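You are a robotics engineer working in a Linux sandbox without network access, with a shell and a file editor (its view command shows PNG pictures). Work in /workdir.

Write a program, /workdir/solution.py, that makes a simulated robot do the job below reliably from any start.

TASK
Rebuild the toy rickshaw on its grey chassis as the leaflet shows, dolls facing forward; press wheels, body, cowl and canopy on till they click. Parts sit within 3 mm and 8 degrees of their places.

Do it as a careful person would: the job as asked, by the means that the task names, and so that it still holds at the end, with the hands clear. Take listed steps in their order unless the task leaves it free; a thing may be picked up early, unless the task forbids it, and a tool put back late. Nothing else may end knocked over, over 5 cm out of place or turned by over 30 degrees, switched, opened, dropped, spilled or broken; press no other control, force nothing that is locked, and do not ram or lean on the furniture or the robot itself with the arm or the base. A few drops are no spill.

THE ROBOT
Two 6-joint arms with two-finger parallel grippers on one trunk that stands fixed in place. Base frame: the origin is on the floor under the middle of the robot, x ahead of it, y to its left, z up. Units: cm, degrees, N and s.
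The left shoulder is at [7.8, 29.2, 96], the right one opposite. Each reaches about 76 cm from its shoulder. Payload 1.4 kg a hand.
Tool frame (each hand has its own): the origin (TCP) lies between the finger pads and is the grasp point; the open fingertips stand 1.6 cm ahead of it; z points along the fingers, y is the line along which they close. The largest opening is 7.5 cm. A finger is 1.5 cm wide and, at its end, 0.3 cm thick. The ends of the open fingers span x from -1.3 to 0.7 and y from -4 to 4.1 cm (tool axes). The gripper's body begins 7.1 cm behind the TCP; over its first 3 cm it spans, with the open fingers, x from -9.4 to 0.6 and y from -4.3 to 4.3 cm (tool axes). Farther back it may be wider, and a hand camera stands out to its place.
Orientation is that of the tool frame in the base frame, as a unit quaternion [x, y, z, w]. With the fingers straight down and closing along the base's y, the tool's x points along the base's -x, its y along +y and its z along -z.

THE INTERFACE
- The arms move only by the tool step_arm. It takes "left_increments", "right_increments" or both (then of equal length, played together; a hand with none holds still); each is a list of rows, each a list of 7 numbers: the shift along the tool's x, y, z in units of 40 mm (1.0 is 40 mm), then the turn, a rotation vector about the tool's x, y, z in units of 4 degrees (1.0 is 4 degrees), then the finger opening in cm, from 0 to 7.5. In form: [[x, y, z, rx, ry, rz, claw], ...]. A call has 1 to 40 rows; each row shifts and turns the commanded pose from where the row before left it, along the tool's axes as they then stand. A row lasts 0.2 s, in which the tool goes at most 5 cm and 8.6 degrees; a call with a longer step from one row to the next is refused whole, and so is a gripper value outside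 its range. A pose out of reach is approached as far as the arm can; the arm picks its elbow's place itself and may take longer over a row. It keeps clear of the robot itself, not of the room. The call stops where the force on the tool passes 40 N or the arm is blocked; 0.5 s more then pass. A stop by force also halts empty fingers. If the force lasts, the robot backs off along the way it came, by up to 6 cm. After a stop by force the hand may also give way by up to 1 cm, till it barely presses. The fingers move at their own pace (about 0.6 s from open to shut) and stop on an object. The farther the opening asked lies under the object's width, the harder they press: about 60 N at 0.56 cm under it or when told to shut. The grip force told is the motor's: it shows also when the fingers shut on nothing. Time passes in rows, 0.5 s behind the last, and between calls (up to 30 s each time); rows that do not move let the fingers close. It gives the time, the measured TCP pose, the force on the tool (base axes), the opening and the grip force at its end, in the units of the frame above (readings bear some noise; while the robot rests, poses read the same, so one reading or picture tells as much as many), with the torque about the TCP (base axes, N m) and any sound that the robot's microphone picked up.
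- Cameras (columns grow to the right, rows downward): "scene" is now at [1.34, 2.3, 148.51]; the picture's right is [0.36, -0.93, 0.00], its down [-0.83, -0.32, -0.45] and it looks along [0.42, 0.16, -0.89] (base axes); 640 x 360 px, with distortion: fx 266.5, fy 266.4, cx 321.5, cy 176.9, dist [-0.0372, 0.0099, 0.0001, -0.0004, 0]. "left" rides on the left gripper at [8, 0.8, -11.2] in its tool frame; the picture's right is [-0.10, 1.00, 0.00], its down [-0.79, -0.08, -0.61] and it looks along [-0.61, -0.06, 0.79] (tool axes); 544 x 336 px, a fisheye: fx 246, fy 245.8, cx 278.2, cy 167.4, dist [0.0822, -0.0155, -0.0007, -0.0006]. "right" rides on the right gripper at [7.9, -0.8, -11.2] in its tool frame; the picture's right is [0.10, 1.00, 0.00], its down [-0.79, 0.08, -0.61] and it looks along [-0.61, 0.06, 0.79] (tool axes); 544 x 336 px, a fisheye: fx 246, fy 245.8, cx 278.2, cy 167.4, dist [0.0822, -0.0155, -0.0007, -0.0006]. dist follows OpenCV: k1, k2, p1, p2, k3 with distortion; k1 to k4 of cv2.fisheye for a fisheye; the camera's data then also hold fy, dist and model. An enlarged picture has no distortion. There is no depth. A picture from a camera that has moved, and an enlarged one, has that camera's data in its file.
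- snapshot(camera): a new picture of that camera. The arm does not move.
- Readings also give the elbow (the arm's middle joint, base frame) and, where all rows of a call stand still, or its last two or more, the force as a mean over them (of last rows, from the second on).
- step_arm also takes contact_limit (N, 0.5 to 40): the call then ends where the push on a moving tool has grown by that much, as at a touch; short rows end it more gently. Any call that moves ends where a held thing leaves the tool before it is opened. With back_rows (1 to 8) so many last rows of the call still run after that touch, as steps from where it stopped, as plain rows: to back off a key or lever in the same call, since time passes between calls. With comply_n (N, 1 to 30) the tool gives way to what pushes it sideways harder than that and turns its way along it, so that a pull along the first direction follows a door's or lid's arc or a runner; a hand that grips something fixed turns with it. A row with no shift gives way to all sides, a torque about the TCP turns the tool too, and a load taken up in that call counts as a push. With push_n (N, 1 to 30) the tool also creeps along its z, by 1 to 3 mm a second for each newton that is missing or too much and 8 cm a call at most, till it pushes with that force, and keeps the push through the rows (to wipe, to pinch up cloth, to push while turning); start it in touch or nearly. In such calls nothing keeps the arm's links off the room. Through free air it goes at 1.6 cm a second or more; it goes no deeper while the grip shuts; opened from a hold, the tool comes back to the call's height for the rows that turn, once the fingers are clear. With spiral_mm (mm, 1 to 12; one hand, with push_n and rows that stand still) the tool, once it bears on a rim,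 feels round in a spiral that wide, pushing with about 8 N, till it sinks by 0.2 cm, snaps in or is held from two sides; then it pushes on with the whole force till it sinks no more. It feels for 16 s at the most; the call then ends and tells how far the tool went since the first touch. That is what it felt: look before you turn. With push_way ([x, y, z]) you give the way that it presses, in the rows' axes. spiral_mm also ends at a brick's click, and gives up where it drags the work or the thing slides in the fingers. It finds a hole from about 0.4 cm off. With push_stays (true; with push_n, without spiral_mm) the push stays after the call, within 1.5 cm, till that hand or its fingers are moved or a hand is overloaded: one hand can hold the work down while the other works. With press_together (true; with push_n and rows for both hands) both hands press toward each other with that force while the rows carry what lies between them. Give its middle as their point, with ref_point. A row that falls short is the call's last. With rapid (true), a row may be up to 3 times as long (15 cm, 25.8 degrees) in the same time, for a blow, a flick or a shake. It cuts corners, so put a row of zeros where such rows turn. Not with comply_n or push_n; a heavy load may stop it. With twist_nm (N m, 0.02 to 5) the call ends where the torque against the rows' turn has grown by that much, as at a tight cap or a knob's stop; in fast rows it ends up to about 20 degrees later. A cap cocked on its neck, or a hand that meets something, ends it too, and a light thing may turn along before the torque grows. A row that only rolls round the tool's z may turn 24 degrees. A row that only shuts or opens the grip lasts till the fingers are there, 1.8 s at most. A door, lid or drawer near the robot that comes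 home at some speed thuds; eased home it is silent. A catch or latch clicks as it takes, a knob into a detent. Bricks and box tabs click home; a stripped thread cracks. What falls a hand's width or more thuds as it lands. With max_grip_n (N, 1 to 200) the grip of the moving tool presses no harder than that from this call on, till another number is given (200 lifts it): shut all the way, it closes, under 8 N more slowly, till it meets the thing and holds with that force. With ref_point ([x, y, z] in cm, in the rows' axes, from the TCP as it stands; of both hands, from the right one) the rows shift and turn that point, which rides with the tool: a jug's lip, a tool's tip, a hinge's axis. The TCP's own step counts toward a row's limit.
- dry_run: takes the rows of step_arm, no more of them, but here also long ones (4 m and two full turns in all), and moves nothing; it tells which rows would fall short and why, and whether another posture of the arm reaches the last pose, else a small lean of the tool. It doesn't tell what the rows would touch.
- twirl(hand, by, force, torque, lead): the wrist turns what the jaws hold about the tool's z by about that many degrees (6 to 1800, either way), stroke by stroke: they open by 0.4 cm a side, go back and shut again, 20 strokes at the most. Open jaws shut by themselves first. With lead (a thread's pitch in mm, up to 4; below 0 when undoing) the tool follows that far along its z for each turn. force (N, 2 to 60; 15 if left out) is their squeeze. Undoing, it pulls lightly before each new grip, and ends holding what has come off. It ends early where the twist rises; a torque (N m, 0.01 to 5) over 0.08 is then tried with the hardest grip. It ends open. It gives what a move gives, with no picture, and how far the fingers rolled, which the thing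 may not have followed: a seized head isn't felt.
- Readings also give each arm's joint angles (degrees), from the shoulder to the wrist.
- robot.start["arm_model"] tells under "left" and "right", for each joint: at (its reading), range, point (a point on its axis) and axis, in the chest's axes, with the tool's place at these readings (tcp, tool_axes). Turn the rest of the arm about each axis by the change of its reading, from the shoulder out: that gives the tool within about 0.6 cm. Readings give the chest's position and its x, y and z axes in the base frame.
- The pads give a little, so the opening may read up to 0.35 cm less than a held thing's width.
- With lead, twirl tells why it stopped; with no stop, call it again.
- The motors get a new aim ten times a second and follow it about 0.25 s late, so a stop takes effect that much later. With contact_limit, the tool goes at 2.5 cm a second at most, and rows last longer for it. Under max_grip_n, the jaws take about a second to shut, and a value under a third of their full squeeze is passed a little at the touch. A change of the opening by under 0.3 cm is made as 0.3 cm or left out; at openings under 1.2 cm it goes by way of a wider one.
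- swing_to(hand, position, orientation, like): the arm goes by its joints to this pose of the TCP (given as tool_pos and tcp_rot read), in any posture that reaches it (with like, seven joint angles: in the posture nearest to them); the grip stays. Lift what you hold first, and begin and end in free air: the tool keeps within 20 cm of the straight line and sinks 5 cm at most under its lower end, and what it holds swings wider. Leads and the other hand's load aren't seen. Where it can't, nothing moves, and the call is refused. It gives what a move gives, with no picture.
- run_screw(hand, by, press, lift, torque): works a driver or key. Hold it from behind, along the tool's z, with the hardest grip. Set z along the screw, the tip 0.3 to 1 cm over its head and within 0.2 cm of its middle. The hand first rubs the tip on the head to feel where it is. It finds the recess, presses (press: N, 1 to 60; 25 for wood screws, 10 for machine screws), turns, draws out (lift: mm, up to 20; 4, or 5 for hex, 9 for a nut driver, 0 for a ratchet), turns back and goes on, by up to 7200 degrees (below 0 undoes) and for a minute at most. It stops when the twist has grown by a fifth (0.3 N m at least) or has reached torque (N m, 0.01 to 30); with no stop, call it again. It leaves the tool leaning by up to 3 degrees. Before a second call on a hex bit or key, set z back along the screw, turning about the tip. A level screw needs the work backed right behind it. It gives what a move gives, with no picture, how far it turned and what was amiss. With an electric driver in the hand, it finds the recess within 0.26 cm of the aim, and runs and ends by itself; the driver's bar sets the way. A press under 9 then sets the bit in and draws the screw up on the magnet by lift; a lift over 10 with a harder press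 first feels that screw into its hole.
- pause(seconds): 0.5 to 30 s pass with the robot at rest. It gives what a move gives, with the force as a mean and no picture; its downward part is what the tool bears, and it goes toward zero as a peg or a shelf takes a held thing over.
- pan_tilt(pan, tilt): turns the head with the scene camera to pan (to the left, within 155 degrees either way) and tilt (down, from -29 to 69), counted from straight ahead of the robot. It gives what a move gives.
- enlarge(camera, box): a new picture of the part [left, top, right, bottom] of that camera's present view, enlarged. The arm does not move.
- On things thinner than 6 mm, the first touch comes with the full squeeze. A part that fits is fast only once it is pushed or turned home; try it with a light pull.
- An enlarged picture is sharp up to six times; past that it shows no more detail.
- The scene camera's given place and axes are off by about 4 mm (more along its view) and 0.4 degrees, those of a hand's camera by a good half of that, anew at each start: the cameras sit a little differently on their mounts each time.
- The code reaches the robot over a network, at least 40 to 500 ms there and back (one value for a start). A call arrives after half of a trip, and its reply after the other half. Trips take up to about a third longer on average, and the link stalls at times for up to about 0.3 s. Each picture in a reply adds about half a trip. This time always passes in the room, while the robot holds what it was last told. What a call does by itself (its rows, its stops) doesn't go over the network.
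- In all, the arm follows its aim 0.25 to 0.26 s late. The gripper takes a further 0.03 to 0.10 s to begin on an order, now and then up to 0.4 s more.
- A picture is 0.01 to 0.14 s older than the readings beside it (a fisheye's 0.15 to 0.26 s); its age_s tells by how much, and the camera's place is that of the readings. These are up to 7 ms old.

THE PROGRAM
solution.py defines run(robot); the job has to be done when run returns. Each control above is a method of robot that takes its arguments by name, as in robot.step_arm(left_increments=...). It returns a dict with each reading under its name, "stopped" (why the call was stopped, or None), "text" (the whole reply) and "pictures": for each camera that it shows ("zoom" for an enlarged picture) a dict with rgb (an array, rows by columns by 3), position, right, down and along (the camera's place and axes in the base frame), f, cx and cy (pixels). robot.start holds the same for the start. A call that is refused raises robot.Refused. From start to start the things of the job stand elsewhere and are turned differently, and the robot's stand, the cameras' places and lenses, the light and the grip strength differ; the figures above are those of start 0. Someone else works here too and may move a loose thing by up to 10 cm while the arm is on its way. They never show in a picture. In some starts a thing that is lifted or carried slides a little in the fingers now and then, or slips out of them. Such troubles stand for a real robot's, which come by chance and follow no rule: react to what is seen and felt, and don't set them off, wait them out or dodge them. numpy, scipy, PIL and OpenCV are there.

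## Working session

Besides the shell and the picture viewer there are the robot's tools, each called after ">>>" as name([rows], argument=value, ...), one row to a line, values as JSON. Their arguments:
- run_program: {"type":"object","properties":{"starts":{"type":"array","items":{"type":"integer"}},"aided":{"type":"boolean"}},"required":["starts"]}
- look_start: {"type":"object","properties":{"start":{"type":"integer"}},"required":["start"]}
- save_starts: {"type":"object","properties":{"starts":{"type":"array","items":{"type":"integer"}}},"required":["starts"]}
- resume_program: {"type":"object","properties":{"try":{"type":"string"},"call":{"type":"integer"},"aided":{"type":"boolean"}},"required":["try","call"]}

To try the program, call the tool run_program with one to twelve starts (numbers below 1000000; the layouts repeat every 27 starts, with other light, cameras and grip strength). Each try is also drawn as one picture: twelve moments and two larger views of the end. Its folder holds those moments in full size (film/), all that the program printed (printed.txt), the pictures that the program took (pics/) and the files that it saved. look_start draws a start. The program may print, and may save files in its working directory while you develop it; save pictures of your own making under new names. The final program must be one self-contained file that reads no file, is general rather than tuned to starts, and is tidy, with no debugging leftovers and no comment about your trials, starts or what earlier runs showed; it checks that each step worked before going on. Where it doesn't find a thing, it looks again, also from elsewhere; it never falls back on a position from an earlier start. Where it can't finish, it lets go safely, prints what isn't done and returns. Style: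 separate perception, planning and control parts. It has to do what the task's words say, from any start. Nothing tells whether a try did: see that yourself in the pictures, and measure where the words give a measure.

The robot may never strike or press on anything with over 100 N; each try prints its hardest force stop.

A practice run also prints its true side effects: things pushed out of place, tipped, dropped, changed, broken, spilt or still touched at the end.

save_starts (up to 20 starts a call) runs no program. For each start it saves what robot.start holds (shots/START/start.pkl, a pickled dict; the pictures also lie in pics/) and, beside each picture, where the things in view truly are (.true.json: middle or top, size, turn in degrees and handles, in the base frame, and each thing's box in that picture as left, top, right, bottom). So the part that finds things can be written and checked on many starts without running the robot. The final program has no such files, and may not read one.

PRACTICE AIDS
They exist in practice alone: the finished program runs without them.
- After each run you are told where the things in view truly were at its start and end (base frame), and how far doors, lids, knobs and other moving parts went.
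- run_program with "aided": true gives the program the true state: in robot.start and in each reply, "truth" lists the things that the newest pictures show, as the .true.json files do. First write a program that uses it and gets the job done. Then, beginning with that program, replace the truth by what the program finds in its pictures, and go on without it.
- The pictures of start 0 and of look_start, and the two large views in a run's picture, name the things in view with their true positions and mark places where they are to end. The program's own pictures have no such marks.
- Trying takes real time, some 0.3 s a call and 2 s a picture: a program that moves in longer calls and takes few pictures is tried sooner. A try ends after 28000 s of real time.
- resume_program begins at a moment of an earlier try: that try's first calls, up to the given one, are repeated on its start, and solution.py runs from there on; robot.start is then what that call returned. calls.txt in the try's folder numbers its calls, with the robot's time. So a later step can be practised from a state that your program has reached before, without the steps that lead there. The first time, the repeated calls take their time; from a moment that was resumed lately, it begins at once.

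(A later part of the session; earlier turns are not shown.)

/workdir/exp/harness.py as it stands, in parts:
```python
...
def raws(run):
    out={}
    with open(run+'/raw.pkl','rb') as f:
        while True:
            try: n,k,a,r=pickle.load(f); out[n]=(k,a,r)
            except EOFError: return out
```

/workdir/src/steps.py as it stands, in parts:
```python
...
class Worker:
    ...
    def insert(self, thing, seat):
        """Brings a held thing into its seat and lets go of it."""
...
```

```bash
cd /workdir; cat src/job.py; cat exp/lg.sh
```

```text
from collections import Counter
import numpy as np
from geo import *
from scout import *

DECK = 1.2
BODY_AT, COWL_AT, CANOPY_AT = shift(3.52, 0, DECK), shift(12.01, 0, DECK), shift(6.33, 0, DECK + 2.7)
WHEELS_AT = [shift(x, side * y, 0.7) @ turn("x", -90 * side) for x, y in ((2.82, 2.56), (14.73, 0.42)) for side in (1, -1)]
BODY_VIA = np.array([shift(0, y, z) @ turn("x", roll) for y, z, roll in ((0.3, 1.5, 0), (0.3, 1.25, 7), (-0.15, 1.25, 7), (-0.3, 0.98, 0))])
MOUNTS = dict(  # for each part in the leaflet's order, what makes up its Seat
    body=("chassis", BODY_AT, (1.35, 0.8), True, 0, BODY_VIA),
    cowl=("chassis", COWL_AT, (0.8,), True),
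    seat=("chassis", shift(8.89, 0, DECK), (0.73,), False),
    bench=("chassis", BODY_AT @ shift(-1.24, 0, 0.9), (2.3, 0.6), False, 0.2),
    handlebar=("chassis", COWL_AT @ shift(-0.9, 0, 2.68), (0.98,), False),
    driver=("seat", shift(z=1.99), (0.8,), False, 0.25),
    passenger=("bench", shift(z=1.3), (0.8,), False, 0.3),
    canopy=("chassis", CANOPY_AT, (2.3, 0.62), True, -0.25, (), (-3.2, 0, 4), (-2, 0, 5.61)),
    suitcase=("chassis", CANOPY_AT @ shift(-1.75, 0, 5.61), (0.8,), False))
SPINNERS = "handlebar", "driver", "passenger"
PARTS = dict(chassis=CHASSIS, body=BODY, cowl=COWL, seat=SEAT, bench=BENCH, handlebar=HANDLEBAR, driver=DRIVER,
             passenger=PASSENGER, canopy=CANOPY, suitcase=SUITCASE)


class Job:
    """Builds the rickshaw in the leaflet's order."""

    def __init__(self, robot):
        self.rig = rig = Rig(robot)
        self.eyes = Eyes(rig)
        self.worker = Worker(rig, self.eyes)
        self.parts = {name: Thing(rig, name, shape) for name, shape in PARTS.items()}
        self.wheels = [Thing(rig, "wheel", WHEEL) for _ in WHEELS_AT]
        self.chassis = self.parts["chassis"]
        self.scout = Scout(rig, self.eyes, self.worker)
        self.stationed = False

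    def steps_left(self, possible=True):
        """What is still to do, in its order: a label, a method and its arguments. What the canopy covers is not possible."""
        rig, mounted = self.rig, sum(wheel not in self.rig.things for wheel in self.wheels)
        names = list(MOUNTS)[list(MOUNTS).index("canopy") if possible and self.is_mounted("canopy") else 0:]
        return [*[("look around", self.look_around)] * (rig.site is None),
                *((f"mount wheel {n + 1}", self.mount_wheel, at) for n, at in enumerate(WHEELS_AT) if n >= mounted),
                *[("stand the chassis on its wheels", self.station)] * (not self.is_standing()),
                *((f"mount the {name}", self.mount, name) for name in names if not self.is_mounted(name))]

    def is_standing(self):
        return self.stationed and not self.chassis.holder and self.chassis.pose[2, 2] > 0.95

    def seat_of(self, name):
        carrier, *rest = MOUNTS[name]
        return Seat(self.parts[carrier], *rest)

    def is_mounted(self, name):
        thing, seat = self.parts[name], self.seat_of(name)
        return thing not in self.rig.things if seat.clicks else seat.holds(thing)

    def run(self):
        tries, smooth = Counter(), True
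        while self.steps_left() and tries[self.steps_left()[0][0]] < 7:
            label = self.steps_left()[0][0]
            tries[label] += 1
            smooth = self.attempt(label, smooth, tries[label])
        self.finish()

    def attempt(self, label, smooth, count):
        """Does the next step, after a new look if the last one went wrong; tells whether this one went well."""
        try:
            if not smooth and self.rig.site is not None:
                thorough, self.rig.disturbed = self.rig.disturbed or count in (3, 5), False
                self.review()
                self.scout.search(thorough)
                self.stationed &= count != 4 or norm((self.chassis.middle - self.rig.site[:3, 3])[:2]) < 6
            for _, action, *arguments in self.steps_left()[:1]:
                action(*arguments)
            self.rig.cramps = 0
            return True
        except Trouble as trouble:
            print(f"Trying to {label}: {trouble}")
            return False

    def finish(self):
        """Puts down what is still held, takes the hands away and tells how things stand."""
        left, worker = [label for label, *_ in self.steps_left(possible=False)], self.worker
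        for action in (worker.set_aside, worker.let_down, None):
            for hand in self.rig.hands:
                try:
                    if action is None:
                        worker.go(hand, worker.parking(hand))
                    elif hand.load:
                        action(hand.load)
                except Trouble as trouble:
                    print(f"Clearing the {hand.side} hand: {trouble}")
        print("Not done: " + ", ".join(left) if left else "The rickshaw is built.")

    def look_around(self):
        for hand in self.rig.hands:
            self.eyes.know_fingers(hand)
        self.scout.survey()
        self.choose_site()

    def choose_site(self):
        """Ranks the places for the vehicle, also by how many parts can be brought there without a new grasp."""
        places, costs = sites(self.rig, self.chassis)
        if not len(places):
            raise Trouble("there is no free place on the table")
        for name, (carrier, local, *_) in MOUNTS.items():
            thing = self.parts[name]
            if thing.found and thing.parent is self.rig.table and carrier == "chassis":
                seats = places @ shift(-7.5, 0, 1.05) @ local @ turn("z", np.arange(0, 360, 360 / thing.shape.alike))[:, None]
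                costs = costs + carrying_costs(self.rig, thing, seats).min(0)
        order = np.argsort(costs)[:60]
        self.rig.site = places[order[0]]
        return places[order], costs[order]

    def station(self):
        """Stands the vehicle on its wheels where both hands reach it."""
        places, costs = self.choose_site()
        rest = min((rest for rest, _ in self.chassis.shape.rests), key=lambda rest: -rest[2, 2])
        if not self.worker.lay(self.chassis, [(places @ rest, 2 * (costs - costs[0]))]):
            raise Trouble("the chassis can't be stood on its wheels")
        self.rig.site, self.stationed = pose(self.chassis.middle * [1, 1, 0] + self.rig.level * UP), True

    def merge(self, thing, seat):
        """A part that has clicked on is from now on a piece of the chassis."""
        self.chassis.shape = self.chassis.shape.joined(thing.shape, seat.local)
        self.rig.things.remove(thing)

    def mount_wheel(self, local):
        rig, worker, chassis = self.rig, self.worker, self.chassis
        seat = Seat(chassis, local, (0.8,), True, 0.4 * (abs(local[1, 3]) < 1))
        loose = [wheel for wheel in self.wheels if wheel in rig.things]
        wheel = min(loose, key=lambda wheel: (not wheel.holder, not wheel.found, norm(wheel.middle - rig.site[:3, 3])))
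        presser = rig.other(chassis.holder) if chassis.holder else rig.hands[
            distances_out(rig, np.array([wheel.middle for wheel in loose])).sum(1).argmin()]
        holder = rig.other(presser)
        for _ in range(3):
            worker.fetch(chassis, lambda hand, grasps: holding_costs(grasps, local) + (0 if hand is holder else np.inf))
            worker.fetch(wheel, lambda hand, grasps: pressing_costs(grasps) + (0 if hand is presser else np.inf))
            if chassis.holder:
                break
        else:
            raise Trouble("the chassis and a wheel can't be held at once")
        options = []
        for spin in turn("z", np.arange(0, 360, 30) - heading(inv(wheel.local)[:3, 1])):
            holding, pressing = inv(local @ spin) @ inv(chassis.local), inv(wheel.local)
            gap = gap_between(hand_spheres(pressing, presser.width + 0.8), hand_spheres(holding, holder.width))
            found = gap > 0.4 and meeting(rig, (holder, holding, holder.width), (presser, shift(z=1) @ pressing, presser.width), 45, 4)
            if found:
                options.append((found[0] + penalty(gap, 1.2, 0.4) + 3 * (local @ spin @ pressing)[0, 1] ** 2, spin, found[1] @ holding))
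        if not options:
            wheel.failures.append((presser, inv(wheel.local)))
            worker.set_aside(wheel)
            raise Trouble("the hands can't meet")
        _, spin, holding = min(options, key=lambda option: option[0])
        seat = seat._replace(local=local @ spin)
        worker.go(holder, holding, still=3)
        worker.may_have_slid(chassis)
        worker.check_hold(chassis)
        worker.insert(wheel, seat)
        self.merge(wheel, seat)

    def mount(self, name):
        worker, thing, seat = self.worker, self.parts[name], self.seat_of(name)
        for part in self.chassis.members[1:]:
            if part is not thing and self.seat_of(part.name).clicks:
                worker.set_aside(part)
        seats = [seat._replace(local=seat.local @ turn("z", spin)) for spin in (0, 180)[:thing.shape.alike]]
        if thing.shape.round and thing.found and not thing.holder:
            self.scout.face(thing)
        hand = worker.fetch(thing, lambda hand, grasps: np.min([mounting_costs(hand, thing, grasps, seat) for seat in seats], 0))
        seat = min(seats, key=lambda seat: mounting_costs(hand, thing, present_grasp(thing), seat)[0])
        worker.go(hand, seat.above(seat.depths[0] + 2.5) @ inv(thing.local), still=1)
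        self.post_watcher(thing, seat)
        if seat.top is None:
            worker.insert(thing, seat)
        else:
            worker.drop_in(thing, seat)
            self.check_seats(*map(self.parts.get, SPINNERS))
            worker.press_on(hand, thing, seat)
        if seat.clicks:
            self.merge(thing, seat)
        else:
            thing.loosen(spread(0.1, 2, pose(thing.shape.middle)))
            self.rig.belief.tell(seat.carrier, thing, seat.local, (0.04, 0.04, 0.02), (0.7, 0.7, 60))
        if len(self.chassis.members) > 1:
            self.check_seats(self.parts["handlebar"] if seat.clicks else thing)

    def post_watcher(self, thing, seat):
        """Has the free hand look at a seat from across the sight of the one that holds the part."""
        hand, depths = thing.holder, seat.depths
        tools = seat.pose @ pose(np.outer([0, depths[0] + 1.6], UP)) @ inv(thing.local)
        point, watcher = apply(seat.pose, 0.8 * UP), self.rig.other(hand)
        own = unit((point - apply(tools[0], hand.camera.local[:3, 3])) * [1, 1, 0])
        points = apply(seat.above(depths[-1]), thing.shape.corners[::1 + len(thing.shape.corners) // 16])
        screens = [(hand.tool.shape, shift(z=depths[-1]) @ tools[0]), *((part.shape, part.pose) for part in self.chassis.members)]
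        self.worker.view(watcher, point, lambda sights: 5 * ((sights @ own) ** 2 + sights[:, 2] ** 2) + 6 * hidden(points, sights, screens),
                         keep_off=np.vstack(arm_spheres(hand, tools, hand.solve(tools)[0], hand.width + SPARE, hand.load_spheres())))
        self.worker.may_have_slid(thing)
        self.worker.check_hold(thing)
        if not any(self.eyes.measure(who, self.chassis.members, self.chassis.middle, 10)[0] for who in (watcher, hand)):
            self.chassis.found = False
            raise Trouble("the chassis is not where it was")

    def check_seats(self, *things, hands=None):
        """Sees whether loose parts sit as they should, and whether those beside them have kept their places."""
        loose, unseen = [part for part in self.chassis.members[1:] if not self.seat_of(part.name).clicks], set(things)
        for thing in things:
            if thing in unseen:
                views = [(hand, hand.picture(*self.seat_of(thing.name).in_sight(thing))) for hand in hands or self.rig.hands]
                views = [(hand, picture) for hand, picture in views if self.eyes.take_in(picture, hand, self.chassis) is not False]
                for part in loose:
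                    spins = part.name in SPINNERS
                    part.loosen(spread(0.02, (0.5, 0.5, 7 if spins else 1)))
                    seen = self.eyes.verify(views, part, spread(0.3, (5, 5, 35 if spins else 5), pose(part.shape.middle)))
                    part.found &= seen is not False
                    unseen -= {part} if seen is not None else set()
        for part in loose:
            if not self.is_mounted(part.name):
                raise Trouble(f"the {part.name} does not sit right")
        return not unseen

    def review(self):
        """Looks from other sides whether parts that went missing at their seats are in them after all."""
        for name in MOUNTS if self.is_standing() and self.chassis.found else ():
            thing, seat = self.parts[name], self.seat_of(name)
            if thing.found or thing.parent is None or seat.clicks or not seat.carrier.found or seat.offset(thing)[0] > 6:
                continue
            thing.place(seat.carrier, seat.local, spread(0.04, (0.7, 0.7, 5)))
            thing.found = True
            hands = [hand for hand in self.rig.hands if self.scout.peer(hand, thing)]
            try:
                thing.found = bool(hands) and self.check_seats(thing, hands=hands)
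            except Trouble as trouble:
                print(f"Looking at the vehicle: {trouble}")


def holding_costs(grasps, wheel_at):
    """How well grasps of the chassis suit the pressing on of a wheel."""
    tools, costs = grasps.pose, np.full(len(grasps.pose), np.inf)
    fit = np.flatnonzero((np.abs(tools[:, 2, 2]) > 0.8) & (np.abs(tools[:, 1, 1]) > 0.95))
    spheres = hand_spheres(tools[fit], grasps.width[fit])
    gaps = np.min([WHEEL.gap(wheel_at @ shift(z=height), spheres) for height in (0, 1, 2, 3)], 0)
    axle = apply(inv(tools[fit]), wheel_at[:3, 3])
    costs[fit] = penalty(gaps, 0.8, 0.25) + 2 * penalty(-norm(axle - UP), -2, -4.5) + 2 * (axle[:, 0] < 0) + 12 * (1 - np.abs(tools[fit, 2, 2]))
    return costs


def pressing_costs(grasps):
    """How well grasps of a wheel suit pressing it on: from the spokes' side, with the fingers short of its back."""
    clear = lowest(hand_spheres(grasps.pose, grasps.width)) > 0.02
    return np.where(clear & (lean(grasps.pose) < 50), (lean(grasps.pose) / 22) ** 2, np.inf)


def carrying_costs(rig, thing, seats):
    """What it costs, beyond the cheapest grasp, to bring a thing straight from where it lies to each seat."""
    grasps, totals, least = grasps_of(thing.shape), [], np.inf
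    for hand in rig.hands:
        costs = visit_costs(hand, thing.shape, grasps, thing.pose[None])[0] + grasps.cost
        best = np.argsort(costs)[:40]
        tools = seats[..., None, :, :] @ grasps.pose[best]
        totals.append((costs[best] + reach_cost(hand, tools, shift(z=3) @ tools, tools @ shift(z=-3.5))).min(-1))
        least = min(least, costs.min())
    return np.minimum(np.min(totals, 0) - least, Ways.PUT) if np.isfinite(least) else np.zeros(seats.shape[:-2])


def mounting_costs(hand, thing, grasps, seat):
    """How well grasps suit bringing a part down on its seat."""
    tools = seat.pose @ grasps.pose
    costs = reach_cost(hand, tools, shift(z=seat.depths[0] + 1.6) @ tools, tools @ shift(z=-3.5))
    costs = np.where(lean(tools) < 80, costs + (lean(tools) / (25 if seat.clicks else 45)) ** 2, np.inf)
    if seat.top is not None:
        astride = (grasps.width > 5) & (np.abs(grasps.pose[:, 1, 1]) > 0.95) & (lean(tools) < 45)
        later = (seat.pose @ pose(point, grasps.pose[:, :3, :3]) @ shift(*-FINGERTIP) for point in (seat.flank, seat.top + 3 * UP))
        costs = np.where(astride, costs + reach_cost(hand, *later), np.inf)
    return Room(hand, [thing], alone=True).crowding(costs, tools, grasps.width)
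# lg.sh RUN_START [from to]  summary, or the full log between two calls
f=/workdir/runs/${1/_/_start}/log.txt
if [ -z "$2" ]; then echo "== $1"; grep -E "CHECKPOINT|PRINT|STOP|SOUND|MISSED|BLOCKED|SHORT|Error|END|CHEAT|  put |hand_over|pushed.*False" $f | sed -E 's/CHECKPOINT/CP/; s/ clock.*//; s/ +/ /g; s/ at \[.*//; s/ ag .*//; s/Trying to [^:]*://; s/PRINT/!!/' | cut -c1-${W:-70} | awk '{printf "%s%s",($1=="CP"?"\n":" |"),$0}' | cut -c1-${L:-600}; echo
else awk -v a=$2 -v b=$3 '{for(i=1;i<=NF&&i<5;i++) if($i ~ /^[0-9]+$/){n=$i;break}; if(n>=a&&n<=b) print}' $f | sed -E 's/ +/ /g; s/\[ /[/g; s/ \]/]/g' | cut -c1-${W:-170}; fi
```

```bash
cd /workdir; awk '$1+0>=208 && $1+0<=234' runs/042_start10/log.txt | cut -c1-330 | head -90; grep -c . runs/042_start10/log.txt; grep -l "pop" runs/0*/log.txt
```

```text
       208 [-0.06 -0.06  0.04 -1.07 -0.07  0.06] F [ 0.6  -0.46  1.88]
       209 [-0.03 -0.07 -0.03 -1.34 -0.57  0.19] F [1.66 0.11 2.97]
       210 [-0.05 -0.08 -0.07 -1.38 -0.52  0.21] F [ 1.4  -1.51  3.42]
       211 [-0.05 -0.15 -0.19 -1.34 -0.42  0.16] F [2.41 0.2  2.75]
       212 [-0.13 -0.27 -0.2  -1.94 -0.85 -0.3 ] F [ 1.05 -3.3   5.39]
       213 [-0.19 -0.33 -0.31 -1.87 -0.49 -0.45] F [2.04 0.25 6.26]
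       214 [-0.1  -0.19 -0.33 -2.31 -0.62  0.26] F [1.54 0.69 7.1 ]
       215 [-0.12 -0.21 -0.42 -2.15 -0.53  0.35] F [1.16 0.46 7.99]
       216 [-0.15 -0.26 -0.56 -2.29 -0.44  0.22] F [ 1.97 -0.44 10.01]
       217 [-0.16 -0.24 -0.61 -2.71 -0.26  0.32] F [ 2.5   2.18 11.22]
       218 [-0.13 -0.29 -0.82 -2.8  -0.36  0.35] F [ 2.86  1.77 12.92]
       219 [-0.22 -0.48 -1.01 -2.95 -0.33  0.07] F [ 1.84  0.76 14.47]
       220 [-0.27 -0.51 -1.03 -2.94 -0.44  0.11] F [ 3.27  4.33 17.92]
       221 [-0.27 -0.54 -1.12 -3.65  0.05  0.16] F [ 2.84  2.18 20.54]
       222 [-0.3  -0.53 -1.22 -4.32  0.77  0.23] F [ 3.94  2.67 25.33]
       223 [-0.28 -0.46 -1.29 -4.2   0.9   0.68] F [ 3.98  4.68 27.01]
       224 [-0.29 -0.5  -1.56 -3.77  1.31  1.49] F [ 5.16  3.9  28.25]
       225 [  0.34  -0.19   3.72 -12.27  -0.8    6.15] F [ 1.2  -0.35  0.22]
1065
runs/042_start10/log.txt
```

```bash
cd /workdir; W=220 bash exp/lg.sh 042_10 200 236 | head -70; sed -n 1,40p exp/harness.py | head -5; python - <<'E'
import sys; sys.path.insert(0,'/workdir/exp'); sys.path.insert(0,'/workdir/src')
import harness, inspect
print(inspect.getsource(harness.raws))
E
sed -n 222,230p runs/042_start10/calls.txt | cut -c1-400
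```

```text
 see 200 l chassis ag 0.83 0.82 0.83 ext 15 sur 0.6 [0.01 0.02 0.03 0.03 -0.08 0.01]
 see 200 l wheel ag 0.98 ext 11 sur 0.4 [-0. -0. 0.01 0.08 -0.18 0.03]
 see 201 r chassis ag 0.89 ext 12 sur 0.3 [-0. 0. 0. -0.01 0.01 0.]
 see 201 r wheel ag 0.74 0.83 0.84 ext 5 sur 0.6 [-0. 0.01 0. -0.15 0.2 -0.09]
 push 202 wheel off [-0.01 -0.02 0.92 0. 0.05 -0.24]
 203 [0. 0.01 0.65 -0. 0.06 -0.24] F [0.29 0.35 -0.46]
 204 [0.04 0. 0.35 -0.24 0.02 0.03] F [0.35 -0.61 -0.15]
 205 [0.05 0.05 0.2 -0.13 0.02 0.05] F [1.12 -0.06 0.07]
 206 [-0.03 -0.01 0.09 -0.47 -0.52 -0.03] F [0.82 -0.65 1.83]
 207 [-0.01 -0.04 0.02 -0.39 -0.47 -0.04] F [0.46 0.3 1.03]
 208 [-0.06 -0.06 0.04 -1.07 -0.07 0.06] F [0.6 -0.46 1.88]
 209 [-0.03 -0.07 -0.03 -1.34 -0.57 0.19] F [1.66 0.11 2.97]
 210 [-0.05 -0.08 -0.07 -1.38 -0.52 0.21] F [1.4 -1.51 3.42]
 211 [-0.05 -0.15 -0.19 -1.34 -0.42 0.16] F [2.41 0.2 2.75]
 212 [-0.13 -0.27 -0.2 -1.94 -0.85 -0.3] F [1.05 -3.3 5.39]
 213 [-0.19 -0.33 -0.31 -1.87 -0.49 -0.45] F [2.04 0.25 6.26]
 214 [-0.1 -0.19 -0.33 -2.31 -0.62 0.26] F [1.54 0.69 7.1]
 215 [-0.12 -0.21 -0.42 -2.15 -0.53 0.35] F [1.16 0.46 7.99]
 216 [-0.15 -0.26 -0.56 -2.29 -0.44 0.22] F [1.97 -0.44 10.01]
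 217 [-0.16 -0.24 -0.61 -2.71 -0.26 0.32] F [2.5 2.18 11.22]
 218 [-0.13 -0.29 -0.82 -2.8 -0.36 0.35] F [2.86 1.77 12.92]
 219 [-0.22 -0.48 -1.01 -2.95 -0.33 0.07] F [1.84 0.76 14.47]
 220 [-0.27 -0.51 -1.03 -2.94 -0.44 0.11] F [3.27 4.33 17.92]
 221 [-0.27 -0.54 -1.12 -3.65 0.05 0.16] F [2.84 2.18 20.54]
 222 [-0.3 -0.53 -1.22 -4.32 0.77 0.23] F [3.94 2.67 25.33]
 223 [-0.28 -0.46 -1.29 -4.2 0.9 0.68] F [3.98 4.68 27.01]
 SOUND 224 snap
 224 [-0.29 -0.5 -1.56 -3.77 1.31 1.49] F [5.16 3.9 28.25]
 SOUND 225 pop
 225 [0.34 -0.19 3.72 -12.27 -0.8 6.15] F [1.2 -0.35 0.22]
 pushed 225 True
 grip 227 left 4.39 -> 4.38 0.0 [1.1 -0.6 0.5]
 SEATED 228 wheel seen [0.45 -0.14 3.72 -12.53 -0.47 6.41] truth ([45.0, 11.6, 83.0], -16.0, 37) ([40.2, 12.3, 78.8], 138.0, 56) rel 
CHECKPOINT mount_wheel_3 call 228 clock 364.8 cpu 101
 put 228 chassis right w 5.01 at [6.07 -0.02 0.08] z [-0. -0.01 -1.] x [-1. 0.01 0.] [46.85 0.09 75.2]
 make_way 228 left
 get_free 228 left
 see 231 r chassis ag 0.74 0.73 0.72 ext 51 sur 2.3 [-0.03 -0.01 0.22 0.01 -2.75 -0.57]
 BLOCKED 233 right [0.41 2.25 0.96 -6.32 0.5 0.65] [5. 3.9 19.9]
PRINT 234 Trying to mount wheel 3: something lies where the chassis was to be put
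CHECKPOINT mount_wheel_3 call 234 clock 380.2 cpu 104
 view 236 right True [32.58 -36.89 115.]
"""dev only: logging, checkpoints and truth-based stand-ins around the job"""
import sys,pickle,os,time,re,traceback
os.environ['OMP_NUM_THREADS']='1'; os.environ['OPENBLAS_NUM_THREADS']='1'
sys.path.insert(0,'/workdir/src'); sys.path.insert(0,'/workdir/exp')
import job as J, eyes as E, steps as S, rig as R
def raws(run):
    out={}
    with open(run+'/raw.pkl','rb') as f:
        while True:
            try: n,k,a,r=pickle.load(f); out[n]=(k,a,r)
            except EOFError: return out

222 354.3 s step_arm
223 355.4 s step_arm
224 356.5 s step_arm
225 360.4 s step_arm
226 361.5 s step_arm
227 362.7 s step_arm
228 364.8 s step_arm
229 370.5 s step_arm
230 373.8 s step_arm
```

```bash
cd /workdir; cat src/rig.py src/eyes.py
```

```text
import itertools
import numpy as np
from geo import *
from kin import *
from belief import *
from parts import *
from plan import moved, GROUND


class Trouble(Exception):
    """A step did not go as it should."""


class Thing(Frame):
    """Something with a shape that lies on the table, sits on another thing or is in a hand."""

    def __init__(self, rig, name, shape):
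        super().__init__(rig.belief, None, np.eye(4), 0, 0)
        self.rig, self.name, self.shape = rig, name, shape
        self.found, self.sure, self.failures = False, True, []
        rig.things.append(self)

    @property
    def middle(self):
        return apply(self.pose, self.shape.middle)

    @property
    def holder(self):
        """The hand that carries it, if any."""
        if isinstance(self.parent, Thing):
            return self.parent.holder
        return next((hand for hand in self.rig.hands if hand.tool is self.parent), None)

    @property
    def members(self):
        """The thing and all that sits on it."""
        return [self, *(m for thing in self.rig.things if thing.parent is self and thing.found for m in thing.members)]

    def upright_frame(self):
        """A frame at its middle with the room's axes, in its own frame."""
        return inv(self.pose) @ pose(self.middle)

    def play(self, cm, degrees):
        """The covariance of a slide by about so much, between the pads or on what it stands on."""
        if isinstance(self.parent, Wrist):
            return spread((cm, cm / 5, cm), (degrees / 4, degrees, degrees / 4), inv(self.local))
        return spread((cm, cm, cm / 4), (degrees / 4, degrees / 4, degrees), self.upright_frame())

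    def free_spin(self):
        """The turn of a round thing about its axis that lines its x-z plane up with how it lies or is held."""
        if not self.shape.round or not (self.holder or abs(self.pose[2, 2]) < 0.7):
            return np.eye(4)
        return turn("z", heading(self.local[1]) - 90 if self.holder else heading(self.pose[2]))

    def misses(self, hand, grasps):
        """What it costs that grasps like these have failed before."""
        return sum((4.0 * (who is hand) * ((angle_between(grasps, failed) < 20) & (norm((grasps - failed)[:, :3, 3]) < 1.2))
                    for who, failed in self.failures), np.zeros(len(grasps)))


class Hand:
    """One arm with its gripper and camera. Poses given to it are true poses, as far as the belief knows them."""

    def __init__(self, rig, side):
        self.rig, self.side, start = rig, side, rig.reply
        self.chain, self.lens = Chain(start, side), Picture(start["pictures"][side])
        self.tool = Wrist(rig.belief, self.chain, *self.reading())
        self.mount = inv(self.tool.read) @ self.lens.pose
        self.camera = Frame(rig.belief, self.tool, self.mount, 0.25, 0.3)
        self.aim, self.claw, self.gripped = self.tool.read, min(7.5, self.width), 0.0
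        self.tool.shape = gripper(round(self.width, 2))

    def reading(self):
        reply = self.rig.reply
        read = pose(reply[self.side + "_tool_pos"], Rotation.from_quat(reply[self.side + "_tcp_rot"]).as_matrix())
        return read, np.array(reply[self.side + "_joint angles"])[JOINTS]

    @property
    def width(self):
        return self.rig.reply[self.side + "_width"]

    @property
    def force(self):
        return np.array(self.rig.reply[self.side + "_contact_force"])

    @property
    def joints(self):
        """The true joint angles."""
        return self.tool.true_joints

    @property
    def load(self):
        return next((thing for thing in self.rig.things if thing.parent is self.tool), None)

    def load_spheres(self):
        if self.load is None:
            return None
        return np.vstack([moved(inv(self.tool.pose) @ member.pose, member.shape.skin) for member in self.load.members])

    def solve(self, goal):
        """The true joint angles of a pose, and how far the motors are from their ends there."""
        joints = self.chain.inverse(goal)
        return joints, self.chain.leeway(joints - np.degrees(self.tool.errors[:6]))

    def steps(self, poses, cm=4.0, degrees=8.0):
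        """Steps that lead through poses by no more than so much each."""
        way = [self.tool.read, *map(self.tool.as_read, poses)]
        marks = np.cumsum([0] + [max(norm((b - a)[:3, 3]) / cm, angle_between(a, b) / degrees, 1e-6)
                                 for a, b in zip(way, way[1:])])
        stops = np.interp(np.linspace(0, marks[-1], int(np.ceil(marks[-1])) + 1), marks, np.arange(len(way)))
        legs = np.minimum(stops.astype(int), len(way) - 2)
        way = [blend(way[leg], way[leg + 1], stop - leg) for leg, stop in zip(legs, stops)]
        return [pose_twist(inv(a) @ b) for a, b in zip(way, way[1:])]

    def steps_to_aim(self, aim, cm=1.0):
        """Steps that bring the commanded pose to `aim`, wherever the tool is."""
        count = int(max(norm((aim - self.aim)[:3, 3]) / cm, angle_between(aim, self.aim) / 6)) + 1
        way = [blend(self.aim, aim, s) for s in np.linspace(0, 1, count + 1)]
        return [pose_twist(inv(a) @ b) for a, b in zip(way, way[1:])]

    def move(self, *poses, cm=4.0, degrees=8.0, still=0, **options):
        return self.rig.drive({self: self.steps(poses, cm, degrees)}, still, **options)

    def miss(self, goal):
        return apart(goal, self.tool.pose)

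    def creep(self, goal, within, tries=4):
        """Moves up to a pose till the readings say that the tool is there; tells whether nothing was in the way."""
        free = self.force
        for _ in range(tries):
            if self.miss(goal) < within:
                break
            slack = inv(self.tool.read) @ self.aim
            stopped = self.move(goal, cm=1, degrees=4, still=2, contact_limit=8)
            if stopped or abs(self.force - free)[2] > 3.2 or norm(self.force - free) > 7:
                self.rig.drive({self: self.steps_to_aim(self.tool.read @ slack)})
                return False
        return self.miss(goal) < 0.3

    def grip(self, width):
        self.claw = min(width, 7.5)
        self.rig.drive({self: []}, 1)

    def rest(self):
        """Waits till the arm is still; stretched out, it swings on after a move."""
        for _ in range(5):
            before = self.tool.read
            self.rig.call("pause", seconds=0.5)
            if apart(before, self.tool.read) < 0.05:
                break

    def picture(self, point=None, radius=None):
        """A picture taken at rest: the whole view, or what lies within `radius` of a point, enlarged."""
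        if self.joints[2] < 48:
            self.rest()
        if point is None:
            return Picture(self.rig.call("snapshot", camera=self.side)["pictures"][self.side])
        local = apply(inv(self.camera.pose), point)
        half = np.clip(1.05 * self.lens.focal[0] * np.arctan(radius / norm(local)), 45, 167)
        middle = np.clip(self.lens.pixels(local), half, self.lens.size - half)
        box = [int(v) for v in (*(middle - half), *(middle + half))]
        return Picture(self.rig.call("enlarge", camera=self.side, box=box)["pictures"]["zoom"])


class Rig:
    """The robot, and what is believed about it and the things."""

    def __init__(self, robot):
        self.robot, self.reply, self.belief, self.things = robot, robot.start, Belief(), []
        self.hands = [Hand(self, side) for side in ("left", "right")]
        self.table = Frame(self.belief, None, shift(z=USUAL_TABLE_HEIGHT), (0, 0, 1.5), 0)
        self.ground = np.minimum(GROUND[..., 0] - 32, 52 - np.abs(GROUND[..., 1]))
        self.site, self.clicks, self.disturbed, self.fences = None, 0, False, [(UNSEEN, self.table.pose)]
        self.cramps = 0  # how often the robot has lately found its arms too near each other

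    def other(self, hand):
        return self.hands[hand is self.hands[0]]

    @property
    def level(self):
        return self.table.pose[2, 3]

    @property
    def berth(self):
        """How far the arms keep apart where they can."""
        return min(5.5 + self.cramps, 8.5)

    @property
    def scenery(self):
        free = [thing for thing in self.things if thing.found and not isinstance(thing.parent, Thing)]
        return [*(member for thing in free for member in thing.members), *(hand.tool for hand in self.hands)]

    def call(self, control, ways=(), **arguments):
        """Uses a control and takes in its readings; `ways` are the hands with the poses that they are to pass."""
        try:
            reply = getattr(self.robot, control)(**arguments)
        except self.robot.Refused as refusal:
            raise Trouble(f"{control} was refused: {refusal}")
        cramped = "meet the other arm" in reply["text"] or any(not np.any(span) for key, span in reply.items() if "allow a turn" in key)
        self.reply = {**self.reply, **reply, "stopped": reply.get("stopped") or cramped or "out of reach" in reply["text"]}
        self.cramps += cramped
        self.clicks += any(sound in str(reply.get("heard")) for sound in ("snap", "click"))
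        for hand in self.hands if "left_tool_pos" in reply else ():
            hand.tool.moved_to(*hand.reading(), () if self.reply["stopped"] else dict(ways).get(hand, ()))
            hand.tool.shape = gripper(round(hand.width, 2))
        return self.reply

    def drive(self, moves, still=0, **options):
        """Plays the steps of one hand or of both together, then some still rows. Tells why it stopped, if it did."""
        count, stopped = max(map(len, moves.values())) + still, None
        moves = {hand: np.vstack([*steps, np.zeros((count - len(steps), 6))]) for hand, steps in moves.items()}
        for start in range(0, count, 40):
            rows, shifts = {}, {}
            for hand, steps in moves.items():
                steps = steps[start:start + 40]
                rows[hand.side + "_increments"] = [[*row, float(hand.claw)] for row in (steps / ROW_UNITS).tolist()]
                shifts[hand] = np.array(list(itertools.accumulate(map(twist_pose, steps), np.matmul)))
            ways = [(hand, hand.tool.read @ shifts[hand]) for hand in moves]
            stopped = self.call("step_arm", ways, **rows, **options)["stopped"]
            for hand in moves:
                hand.aim = hand.tool.read if stopped else hand.aim @ shifts[hand][-1]
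            self._mind_loads(moves, stopped)
            if stopped:
                break
        return stopped

    def _mind_loads(self, moving, stopped):
        """Notes what has slipped out of a hand."""
        for hand in self.hands:
            thing = hand.load
            left = hand in moving and len(moving) == 1 and "left the tool" in str(stopped)
            if thing and hand.claw == 0 and (left or hand.width < max(hand.gripped - 0.9, hand.gripped / 2)):
                thing.attach(self.table)
                thing.found = False
                raise Trouble(f"the {thing.name} slipped out of the {hand.side} hand")


USUAL_TABLE_HEIGHT = 74.0
ROW_UNITS = np.repeat([4, np.radians(4)], 3)
import numpy as np
from geo import *
from rig import *
from plan import *


class Eyes:
    """Measures things in the hands' pictures and tells the belief."""

    def __init__(self, rig):
        self.rig = rig

    def others(self, hand, thing):
        view = inv(hand.camera.pose)
        return [(other.shape, view @ other.pose) for other in self.rig.scenery if other is not thing]

    def fit(self, picture, hand, thing, extra=0, start=None):
        doubt = self.rig.belief.doubt(hand.camera, thing) + FIT_NOISE + extra
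        problem = picture, thing.shape, inv(hand.camera.pose) @ thing.pose, doubt, self.others(hand, thing)
        return best_fit(*problem) if start is None else Fit(*problem, start, 0.06)

    def take_in(self, picture, hand, thing):
        """Fits a thing where it is believed to be; one that is free to shift, also a little beside that.
        Tells whether it was seen there; None if it should be hidden."""
        fit = first = self.fit(picture, hand, thing)
        if fit.extent < 1.5:
            return None
        free = isinstance(thing, Thing) and not isinstance(thing.parent, Thing)
        leeway, least = (0.25, 4), 0.55
        for wider in ((0.25, 4), (0.9, 12)) if free else ():
            if fit.agreement < 0.85:
                second = self.fit(picture, hand, thing, self.shifts(hand, thing, *wider)[2])
                if second.extent > 0.7 * first.extent and second.agreement > fit.agreement + 0.1 + 0.7 / second.extent:
                    fit, leeway, least = second, wider, 0.68
        if fit.agreement < least or fit.extent < 1.5:
            return False
        if free and (fit is not first or fit.surprise > 3.5):
            fit = self.allow_for(fit, hand, thing, leeway)
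        self.rig.belief.absorb(hand.camera, thing, fit)
        return True

    @staticmethod
    def shifts(hand, thing, cm, degrees):
        """The covariances of a slide of the thing and of a sway of the hand, and what both do to the view."""
        slide, sway = thing.play(cm, degrees), spread(cm / 3, degrees / 6) * (thing.holder is not hand)
        lever = adjoint(inv(thing.pose) @ hand.tool.pose)
        return slide, sway, slide + lever @ sway @ lever.T

    def allow_for(self, fit, hand, thing, leeway):
        """Loosens the belief just enough to explain a fit, and fits anew from there."""
        slide, sway, both = self.shifts(hand, thing, *leeway)
        doubt = self.rig.belief.doubt(hand.camera, thing) + FIT_NOISE
        share = next((s for s in 0.5 ** np.arange(7, 0, -1) if fit.twist @ np.linalg.solve(doubt + s * both, fit.twist) < 8), 1)
        thing.loosen(share * slide)
        hand.tool.loosen(share * sway)
        return self.fit(fit.picture, hand, thing, start=fit.pose)

    def verify(self, views, thing, play):
        """Tests in pictures of both hands whether a thing has kept its place, or lies clearly better within some play.
        Tells whether it was seen; None if too little of it shows."""
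        near = [self.fit(picture, hand, thing) for hand, picture in views]
        weights = [fit.extent * (fit.extent > 1.5) for fit in near]
        if sum(weights) < 4:
            return None
        stays = np.average([fit.agreement for fit in near], weights=weights)
        if stays < 0.85:
            wide = [self.fit(picture, hand, thing, play) for hand, picture in views]
            if np.average([fit.agreement * (fit.extent > 0.7 * weight) for fit, weight in zip(wide, weights)], weights=weights) > max(stays + 0.12, 0.62):
                thing.loosen(play)
            elif stays < 0.5:
                return False
        for index in np.argsort(weights)[::-1]:
            self.take_in(views[index][1], views[index][0], thing)
        return True

    def find_swung(self, picture, thing):
        """Seeks a held thing that has swung about the line between the pads; tells whether it was found."""
        hand, play = thing.holder, thing.play(0.3, 6)
        pivot, seen = inv(thing.local) @ shift(z=1), inv(hand.camera.pose) @ thing.pose
        doubt, others = self.rig.belief.doubt(hand.camera, thing) + FIT_NOISE + play, self.others(hand, thing)
        fits = [best_fit(picture, thing.shape, seen @ swing, doubt, others) for swing in pivot @ turn("y", np.arange(-90, 91, 10)) @ inv(pivot)]
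        fit = max(fits, key=lambda fit: fit.agreement - 1 / (fit.extent + 0.1))
        if fit.agreement < 0.68 or fit.extent < 3:
            return False
        thing.reframe(inv(seen) @ fit.guess)
        thing.loosen(thing.play(0.3, 6))
        self.rig.belief.absorb(hand.camera, thing, fit)
        return True

    def measure(self, hand, things, point=None, radius=None):
        """Takes an enlarged picture about the first thing, or a point, and tells which things were seen in it."""
        point = things[0].middle if point is None else point
        picture = hand.picture(point, radius or things[0].shape.reach + 1.5)
        return [self.take_in(picture, hand, thing) for thing in things]

    def know_fingers(self, hand):
        """Finds how the camera sits on the hand."""
        return self.measure(hand, [hand.tool], apply(hand.tool.pose, (0, 0, -0.5)), 6.5)[0]
```

```bash
cd /workdir; python - <<'E'
import sys; sys.path.insert(0,'/workdir/exp'); sys.path.insert(0,'/workdir/src')
import harness, numpy as np
R=harness.raws('/workdir/runs/042_start10')
for n in range(221,228):
    k,a,r=R[n]
    print(n,k,{x:(np.round(y,2).tolist() if 'incr' in x else y) for x,y in a.items()})
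    print('   ',{x:r[x] for x in r if x in('left_tool_pos','right_tool_pos','left_contact_force','right_contact_force','heard','stopped','left_width','right_width')})
print(R[224][2]['text'][:1500]); print('----'); print(R[225][2]['text'][:2500])
E
```

```text
221 step_arm {'left_increments': [[-0.0, -0.0, 0.07, 0.0, 0.0, 0.0, 0.0]], 'right_increments': [[-0.0, -0.24, 0.01, 0.51, -0.01, -0.04, 0.0]]}
    {'stopped': None, 'left_tool_pos': [44.89, 10.36, 81.4], 'left_contact_force': [4.8, 13.3, 15.1], 'left_width': 3.27, 'right_tool_pos': [40.93, 10.13, 78.47], 'right_contact_force': [-4.7, -13.8, -14.6], 'right_width': 4.92}
222 step_arm {'left_increments': [[-0.0, -0.0, 0.07, 0.0, 0.0, 0.0, 0.0]], 'right_increments': [[-0.01, -0.24, 0.01, 0.48, -0.04, -0.2, 0.0]]}
    {'stopped': None, 'left_tool_pos': [44.91, 10.27, 81.31], 'left_contact_force': [6.2, 16.7, 18.4], 'left_width': 3.27, 'right_tool_pos': [41.01, 10.12, 78.47], 'right_contact_force': [-5.7, -16.7, -14.5], 'right_width': 4.92}
223 step_arm {'left_increments': [[-0.0, -0.0, 0.07, 0.0, 0.0, 0.0, 0.0]], 'right_increments': [[-0.09, -0.24, -0.0, 0.45, -0.07, -0.37, 0.0]]}
    {'stopped': None, 'left_tool_pos': [44.91, 10.22, 81.23], 'left_contact_force': [4.9, 18.3, 20.0], 'left_width': 3.27, 'right_tool_pos': [40.97, 10.19, 78.43], 'right_contact_force': [-7.5, -18.9, -14.1], 'right_width': 4.92}
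224 step_arm {'left_increments': [[-0.0, -0.0, 0.07, 0.0, 0.0, 0.0, 0.0]], 'right_increments': [[-0.07, -0.24, -0.01, 0.43, -0.12, -0.34, 0.0]]}
    {'stopped': None, 'left_tool_pos': [44.79, 10.03, 81.16], 'left_contact_force': [6.1, 19.7, 20.1], 'left_width': 3.3, 'right_tool_pos': [40.87, 10.19, 78.54], 'right_contact_force': [-5.3, -18.2, -14.0], 'right_width': 4.92, 'heard': 'snap'}
225 step_arm {'left_increments': [[0.07, -0.02, -0.21, 0.09, 0.38, -0.07, 0.0], [0.08, -0.02, -0.21, 0.09, 0.38, -0.07, 0.0], [0.0, 0.0, 0.0, 0.0, 0.0, 0.0, 0.0], [0.0, 0.0, 0.0, 0.0, 0.0, 0.0, 0.0], [0.0, 0.0, 0.0, 0.0, 0.0, 0.0, 0.0], [0.0, 0.0, 0.0, 0.0, 0.0, 0.0, 0.0], [0.0, 0.0, 0.0, 0.0, 0.0, 0.0, 0.0], [0.0, 0.0, 0.0, 0.0, 0.0, 0.0, 0.0], [0.0, 0.0, 0.0, 0.0, 0.0, 0.0, 0.0], [0.0, 0.0, 0.0, 0.0, 0.0, 0.0, 0.0], [0.0, 0.0, 0.0, 0.0, 0.0, 0.0, 0.0], [0.0, 0.0, 0.0, 0.0, 0.0, 0.0, 0.0], [0.0, 0.0, 0.0, 0.0, 0.0, 0.0, 0.0]], 'right_increments': [[0.01, 0.23, -0.05, -0.46, 0.08, 0.13, 0.0], [0.01, 0.23, -0.05, -0.46, 0.08, 0.13, 0.0], [0.02, 0.23, -0.04, -0.46, 0.08, 0.13, 0.0], [0.02, 0.23, -0.03, -0.46, 0.08, 0.13, 0.0], [0.02, 0.23, -0.02, -0.46, 0.08, 0.13, 0.0], [0.02, 0.23, -0.02, -0.46, 0.08, 0.13, 0.0], [0.02, 0.23, -0.01, -0.46, 0.08, 0.13, 0.0], [0.03, 0.23, -0.0, -0.46, 0.08, 0.13, 0.0], [0.03, 0.23, 0.01, -0.46, 0.08, 0.13, 0.0], [0.03, 0.23, 0.02, -0.46, 0.08, 0.13, 0.0], [0.03, 0.23, 0.02, -0.46, 0.08, 0.13, 0.0], [0.04, 0.23, 0.03, -0.46, 0.08, 0.13, 0.0], [0.04, 0.23, 0.04, -0.46, 0.08, 0.13, 0.0]]}
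    {'stopped': None, 'left_tool_pos': [45.58, 10.54, 82.55], 'left_contact_force': [0.5, 0.3, -0.4], 'left_width': 3.3, 'right_tool_pos': [39.59, 7.44, 76.67], 'right_contact_force': [0.1, 3.7, 22.2], 'right_width': 4.92, 'heard': 'pop'}
226 step_arm {'left_increments': [[0.0, 0.0, 0.0, 0.0, 0.0, 0.0, 0.0]]}
    {'stopped': None, 'left_tool_pos': [45.59, 10.54, 82.55], 'left_contact_force': [-0.4, 0.3, 0.2], 'left_width': 3.3, 'right_tool_pos': [39.62, 7.38, 76.72], 'right_contact_force': [-0.2, 3.1, 22.1], 'right_width': 4.92}
227 step_arm {'left_increments': [[0.0, 0.0, 0.0, 0.0, 0.0, 0.0, 4.39]]}
    {'stopped': None, 'left_tool_pos': [45.59, 10.57, 82.61], 'left_contact_force': [1.1, -0.6, 0.5], 'left_width': 4.38, 'right_tool_pos': [39.63, 7.27, 76.73], 'right_contact_force': [-1.4, 2.2, 21.8], 'right_width': 4.92}
clock: 356.5
left_tool_pos: [44.79, 10.03, 81.16]
left_tcp_rot: [0.76, -0.554, 0.06, 0.334]
left_contact_force: [6.1, 19.7, 20.1]
left_moment: [0.02, 0.3, -0.25]
left_width: 3.3
left_gripper_force: 51.1
left_joint angles: [9.4, 51.4, 0.0, 84.3, 57.6, 52.3, 112.6]
left_elbow: [28.31, 26.31, 112.49]
right_tool_pos: [40.87, 10.19, 78.54]
right_tcp_rot: [0.835, -0.314, 0.223, -0.394]
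right_contact_force: [-5.3, -18.2, -14.0]
right_moment: [0.73, 0.55, -0.59]
right_width: 4.92
right_gripper_force: 51.0
right_joint angles: [58.2, 47.9, 0.0, 113.9, -34.1, 104.7, -87.9]
right_elbow: [17.4, -11.69, 113.7]
left joints allow a turn about the tool's z of: [240.0, 0.0]
right joints allow a turn about the tool's z of: [220.0, -10.0]
chest position: [0.0, 0.01, 96.0]
chest axes: [[1.0, 0.0, 0.0], [0.0, 1.0, 0.0], [0.0, 0.0, 1.0]]
head pan, tilt: [11.8, 59.8]
heard: snap
----
clock: 360.4
left_tool_pos: [45.58, 10.54, 82.55]
left_tcp_rot: [0.764, -0.541, 0.078, 0.344]
left_contact_force: [0.5, 0.3, -0.4]
left_moment: [0.02, 0.0, 0.0]
left_width: 3.3
left_gripper_force: 50.8
left_joint angles: [8.0, 50.2, 0.0, 84.0, 58.2, 50.3, 112.9]
left_elbow: [28.1, 26.9, 112.93]
right_tool_pos: [39.59, 7.44, 76.67]
right_tcp_rot: [0.834, -0.37, 0.227, -0.34]
right_contact_force: [0.1, 3.7, 22.2]
right_moment: [-0.34, -0.26, 0.13]
right_width: 4.92
right_gripper_force: 51.2
right_joint angles: [59.2, 47.2, 0.0, 115.0, -27.1, 109.7, -81.2]
right_elbow: [16.91, -11.58, 113.91]
left joints allow a turn about the tool's z of: [240.0, 0.0]
right joints allow a turn about the tool's z of: [200.0, -40.0]
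chest position: [-0.03, 0.01, 96.0]
chest axes: [[1.0, 0.0, 0.0003], [0.0, 1.0, 0.0], [-0.0003, 0.0, 1.0]]
head pan, tilt: [11.8, 59.8]
heard: pop
```

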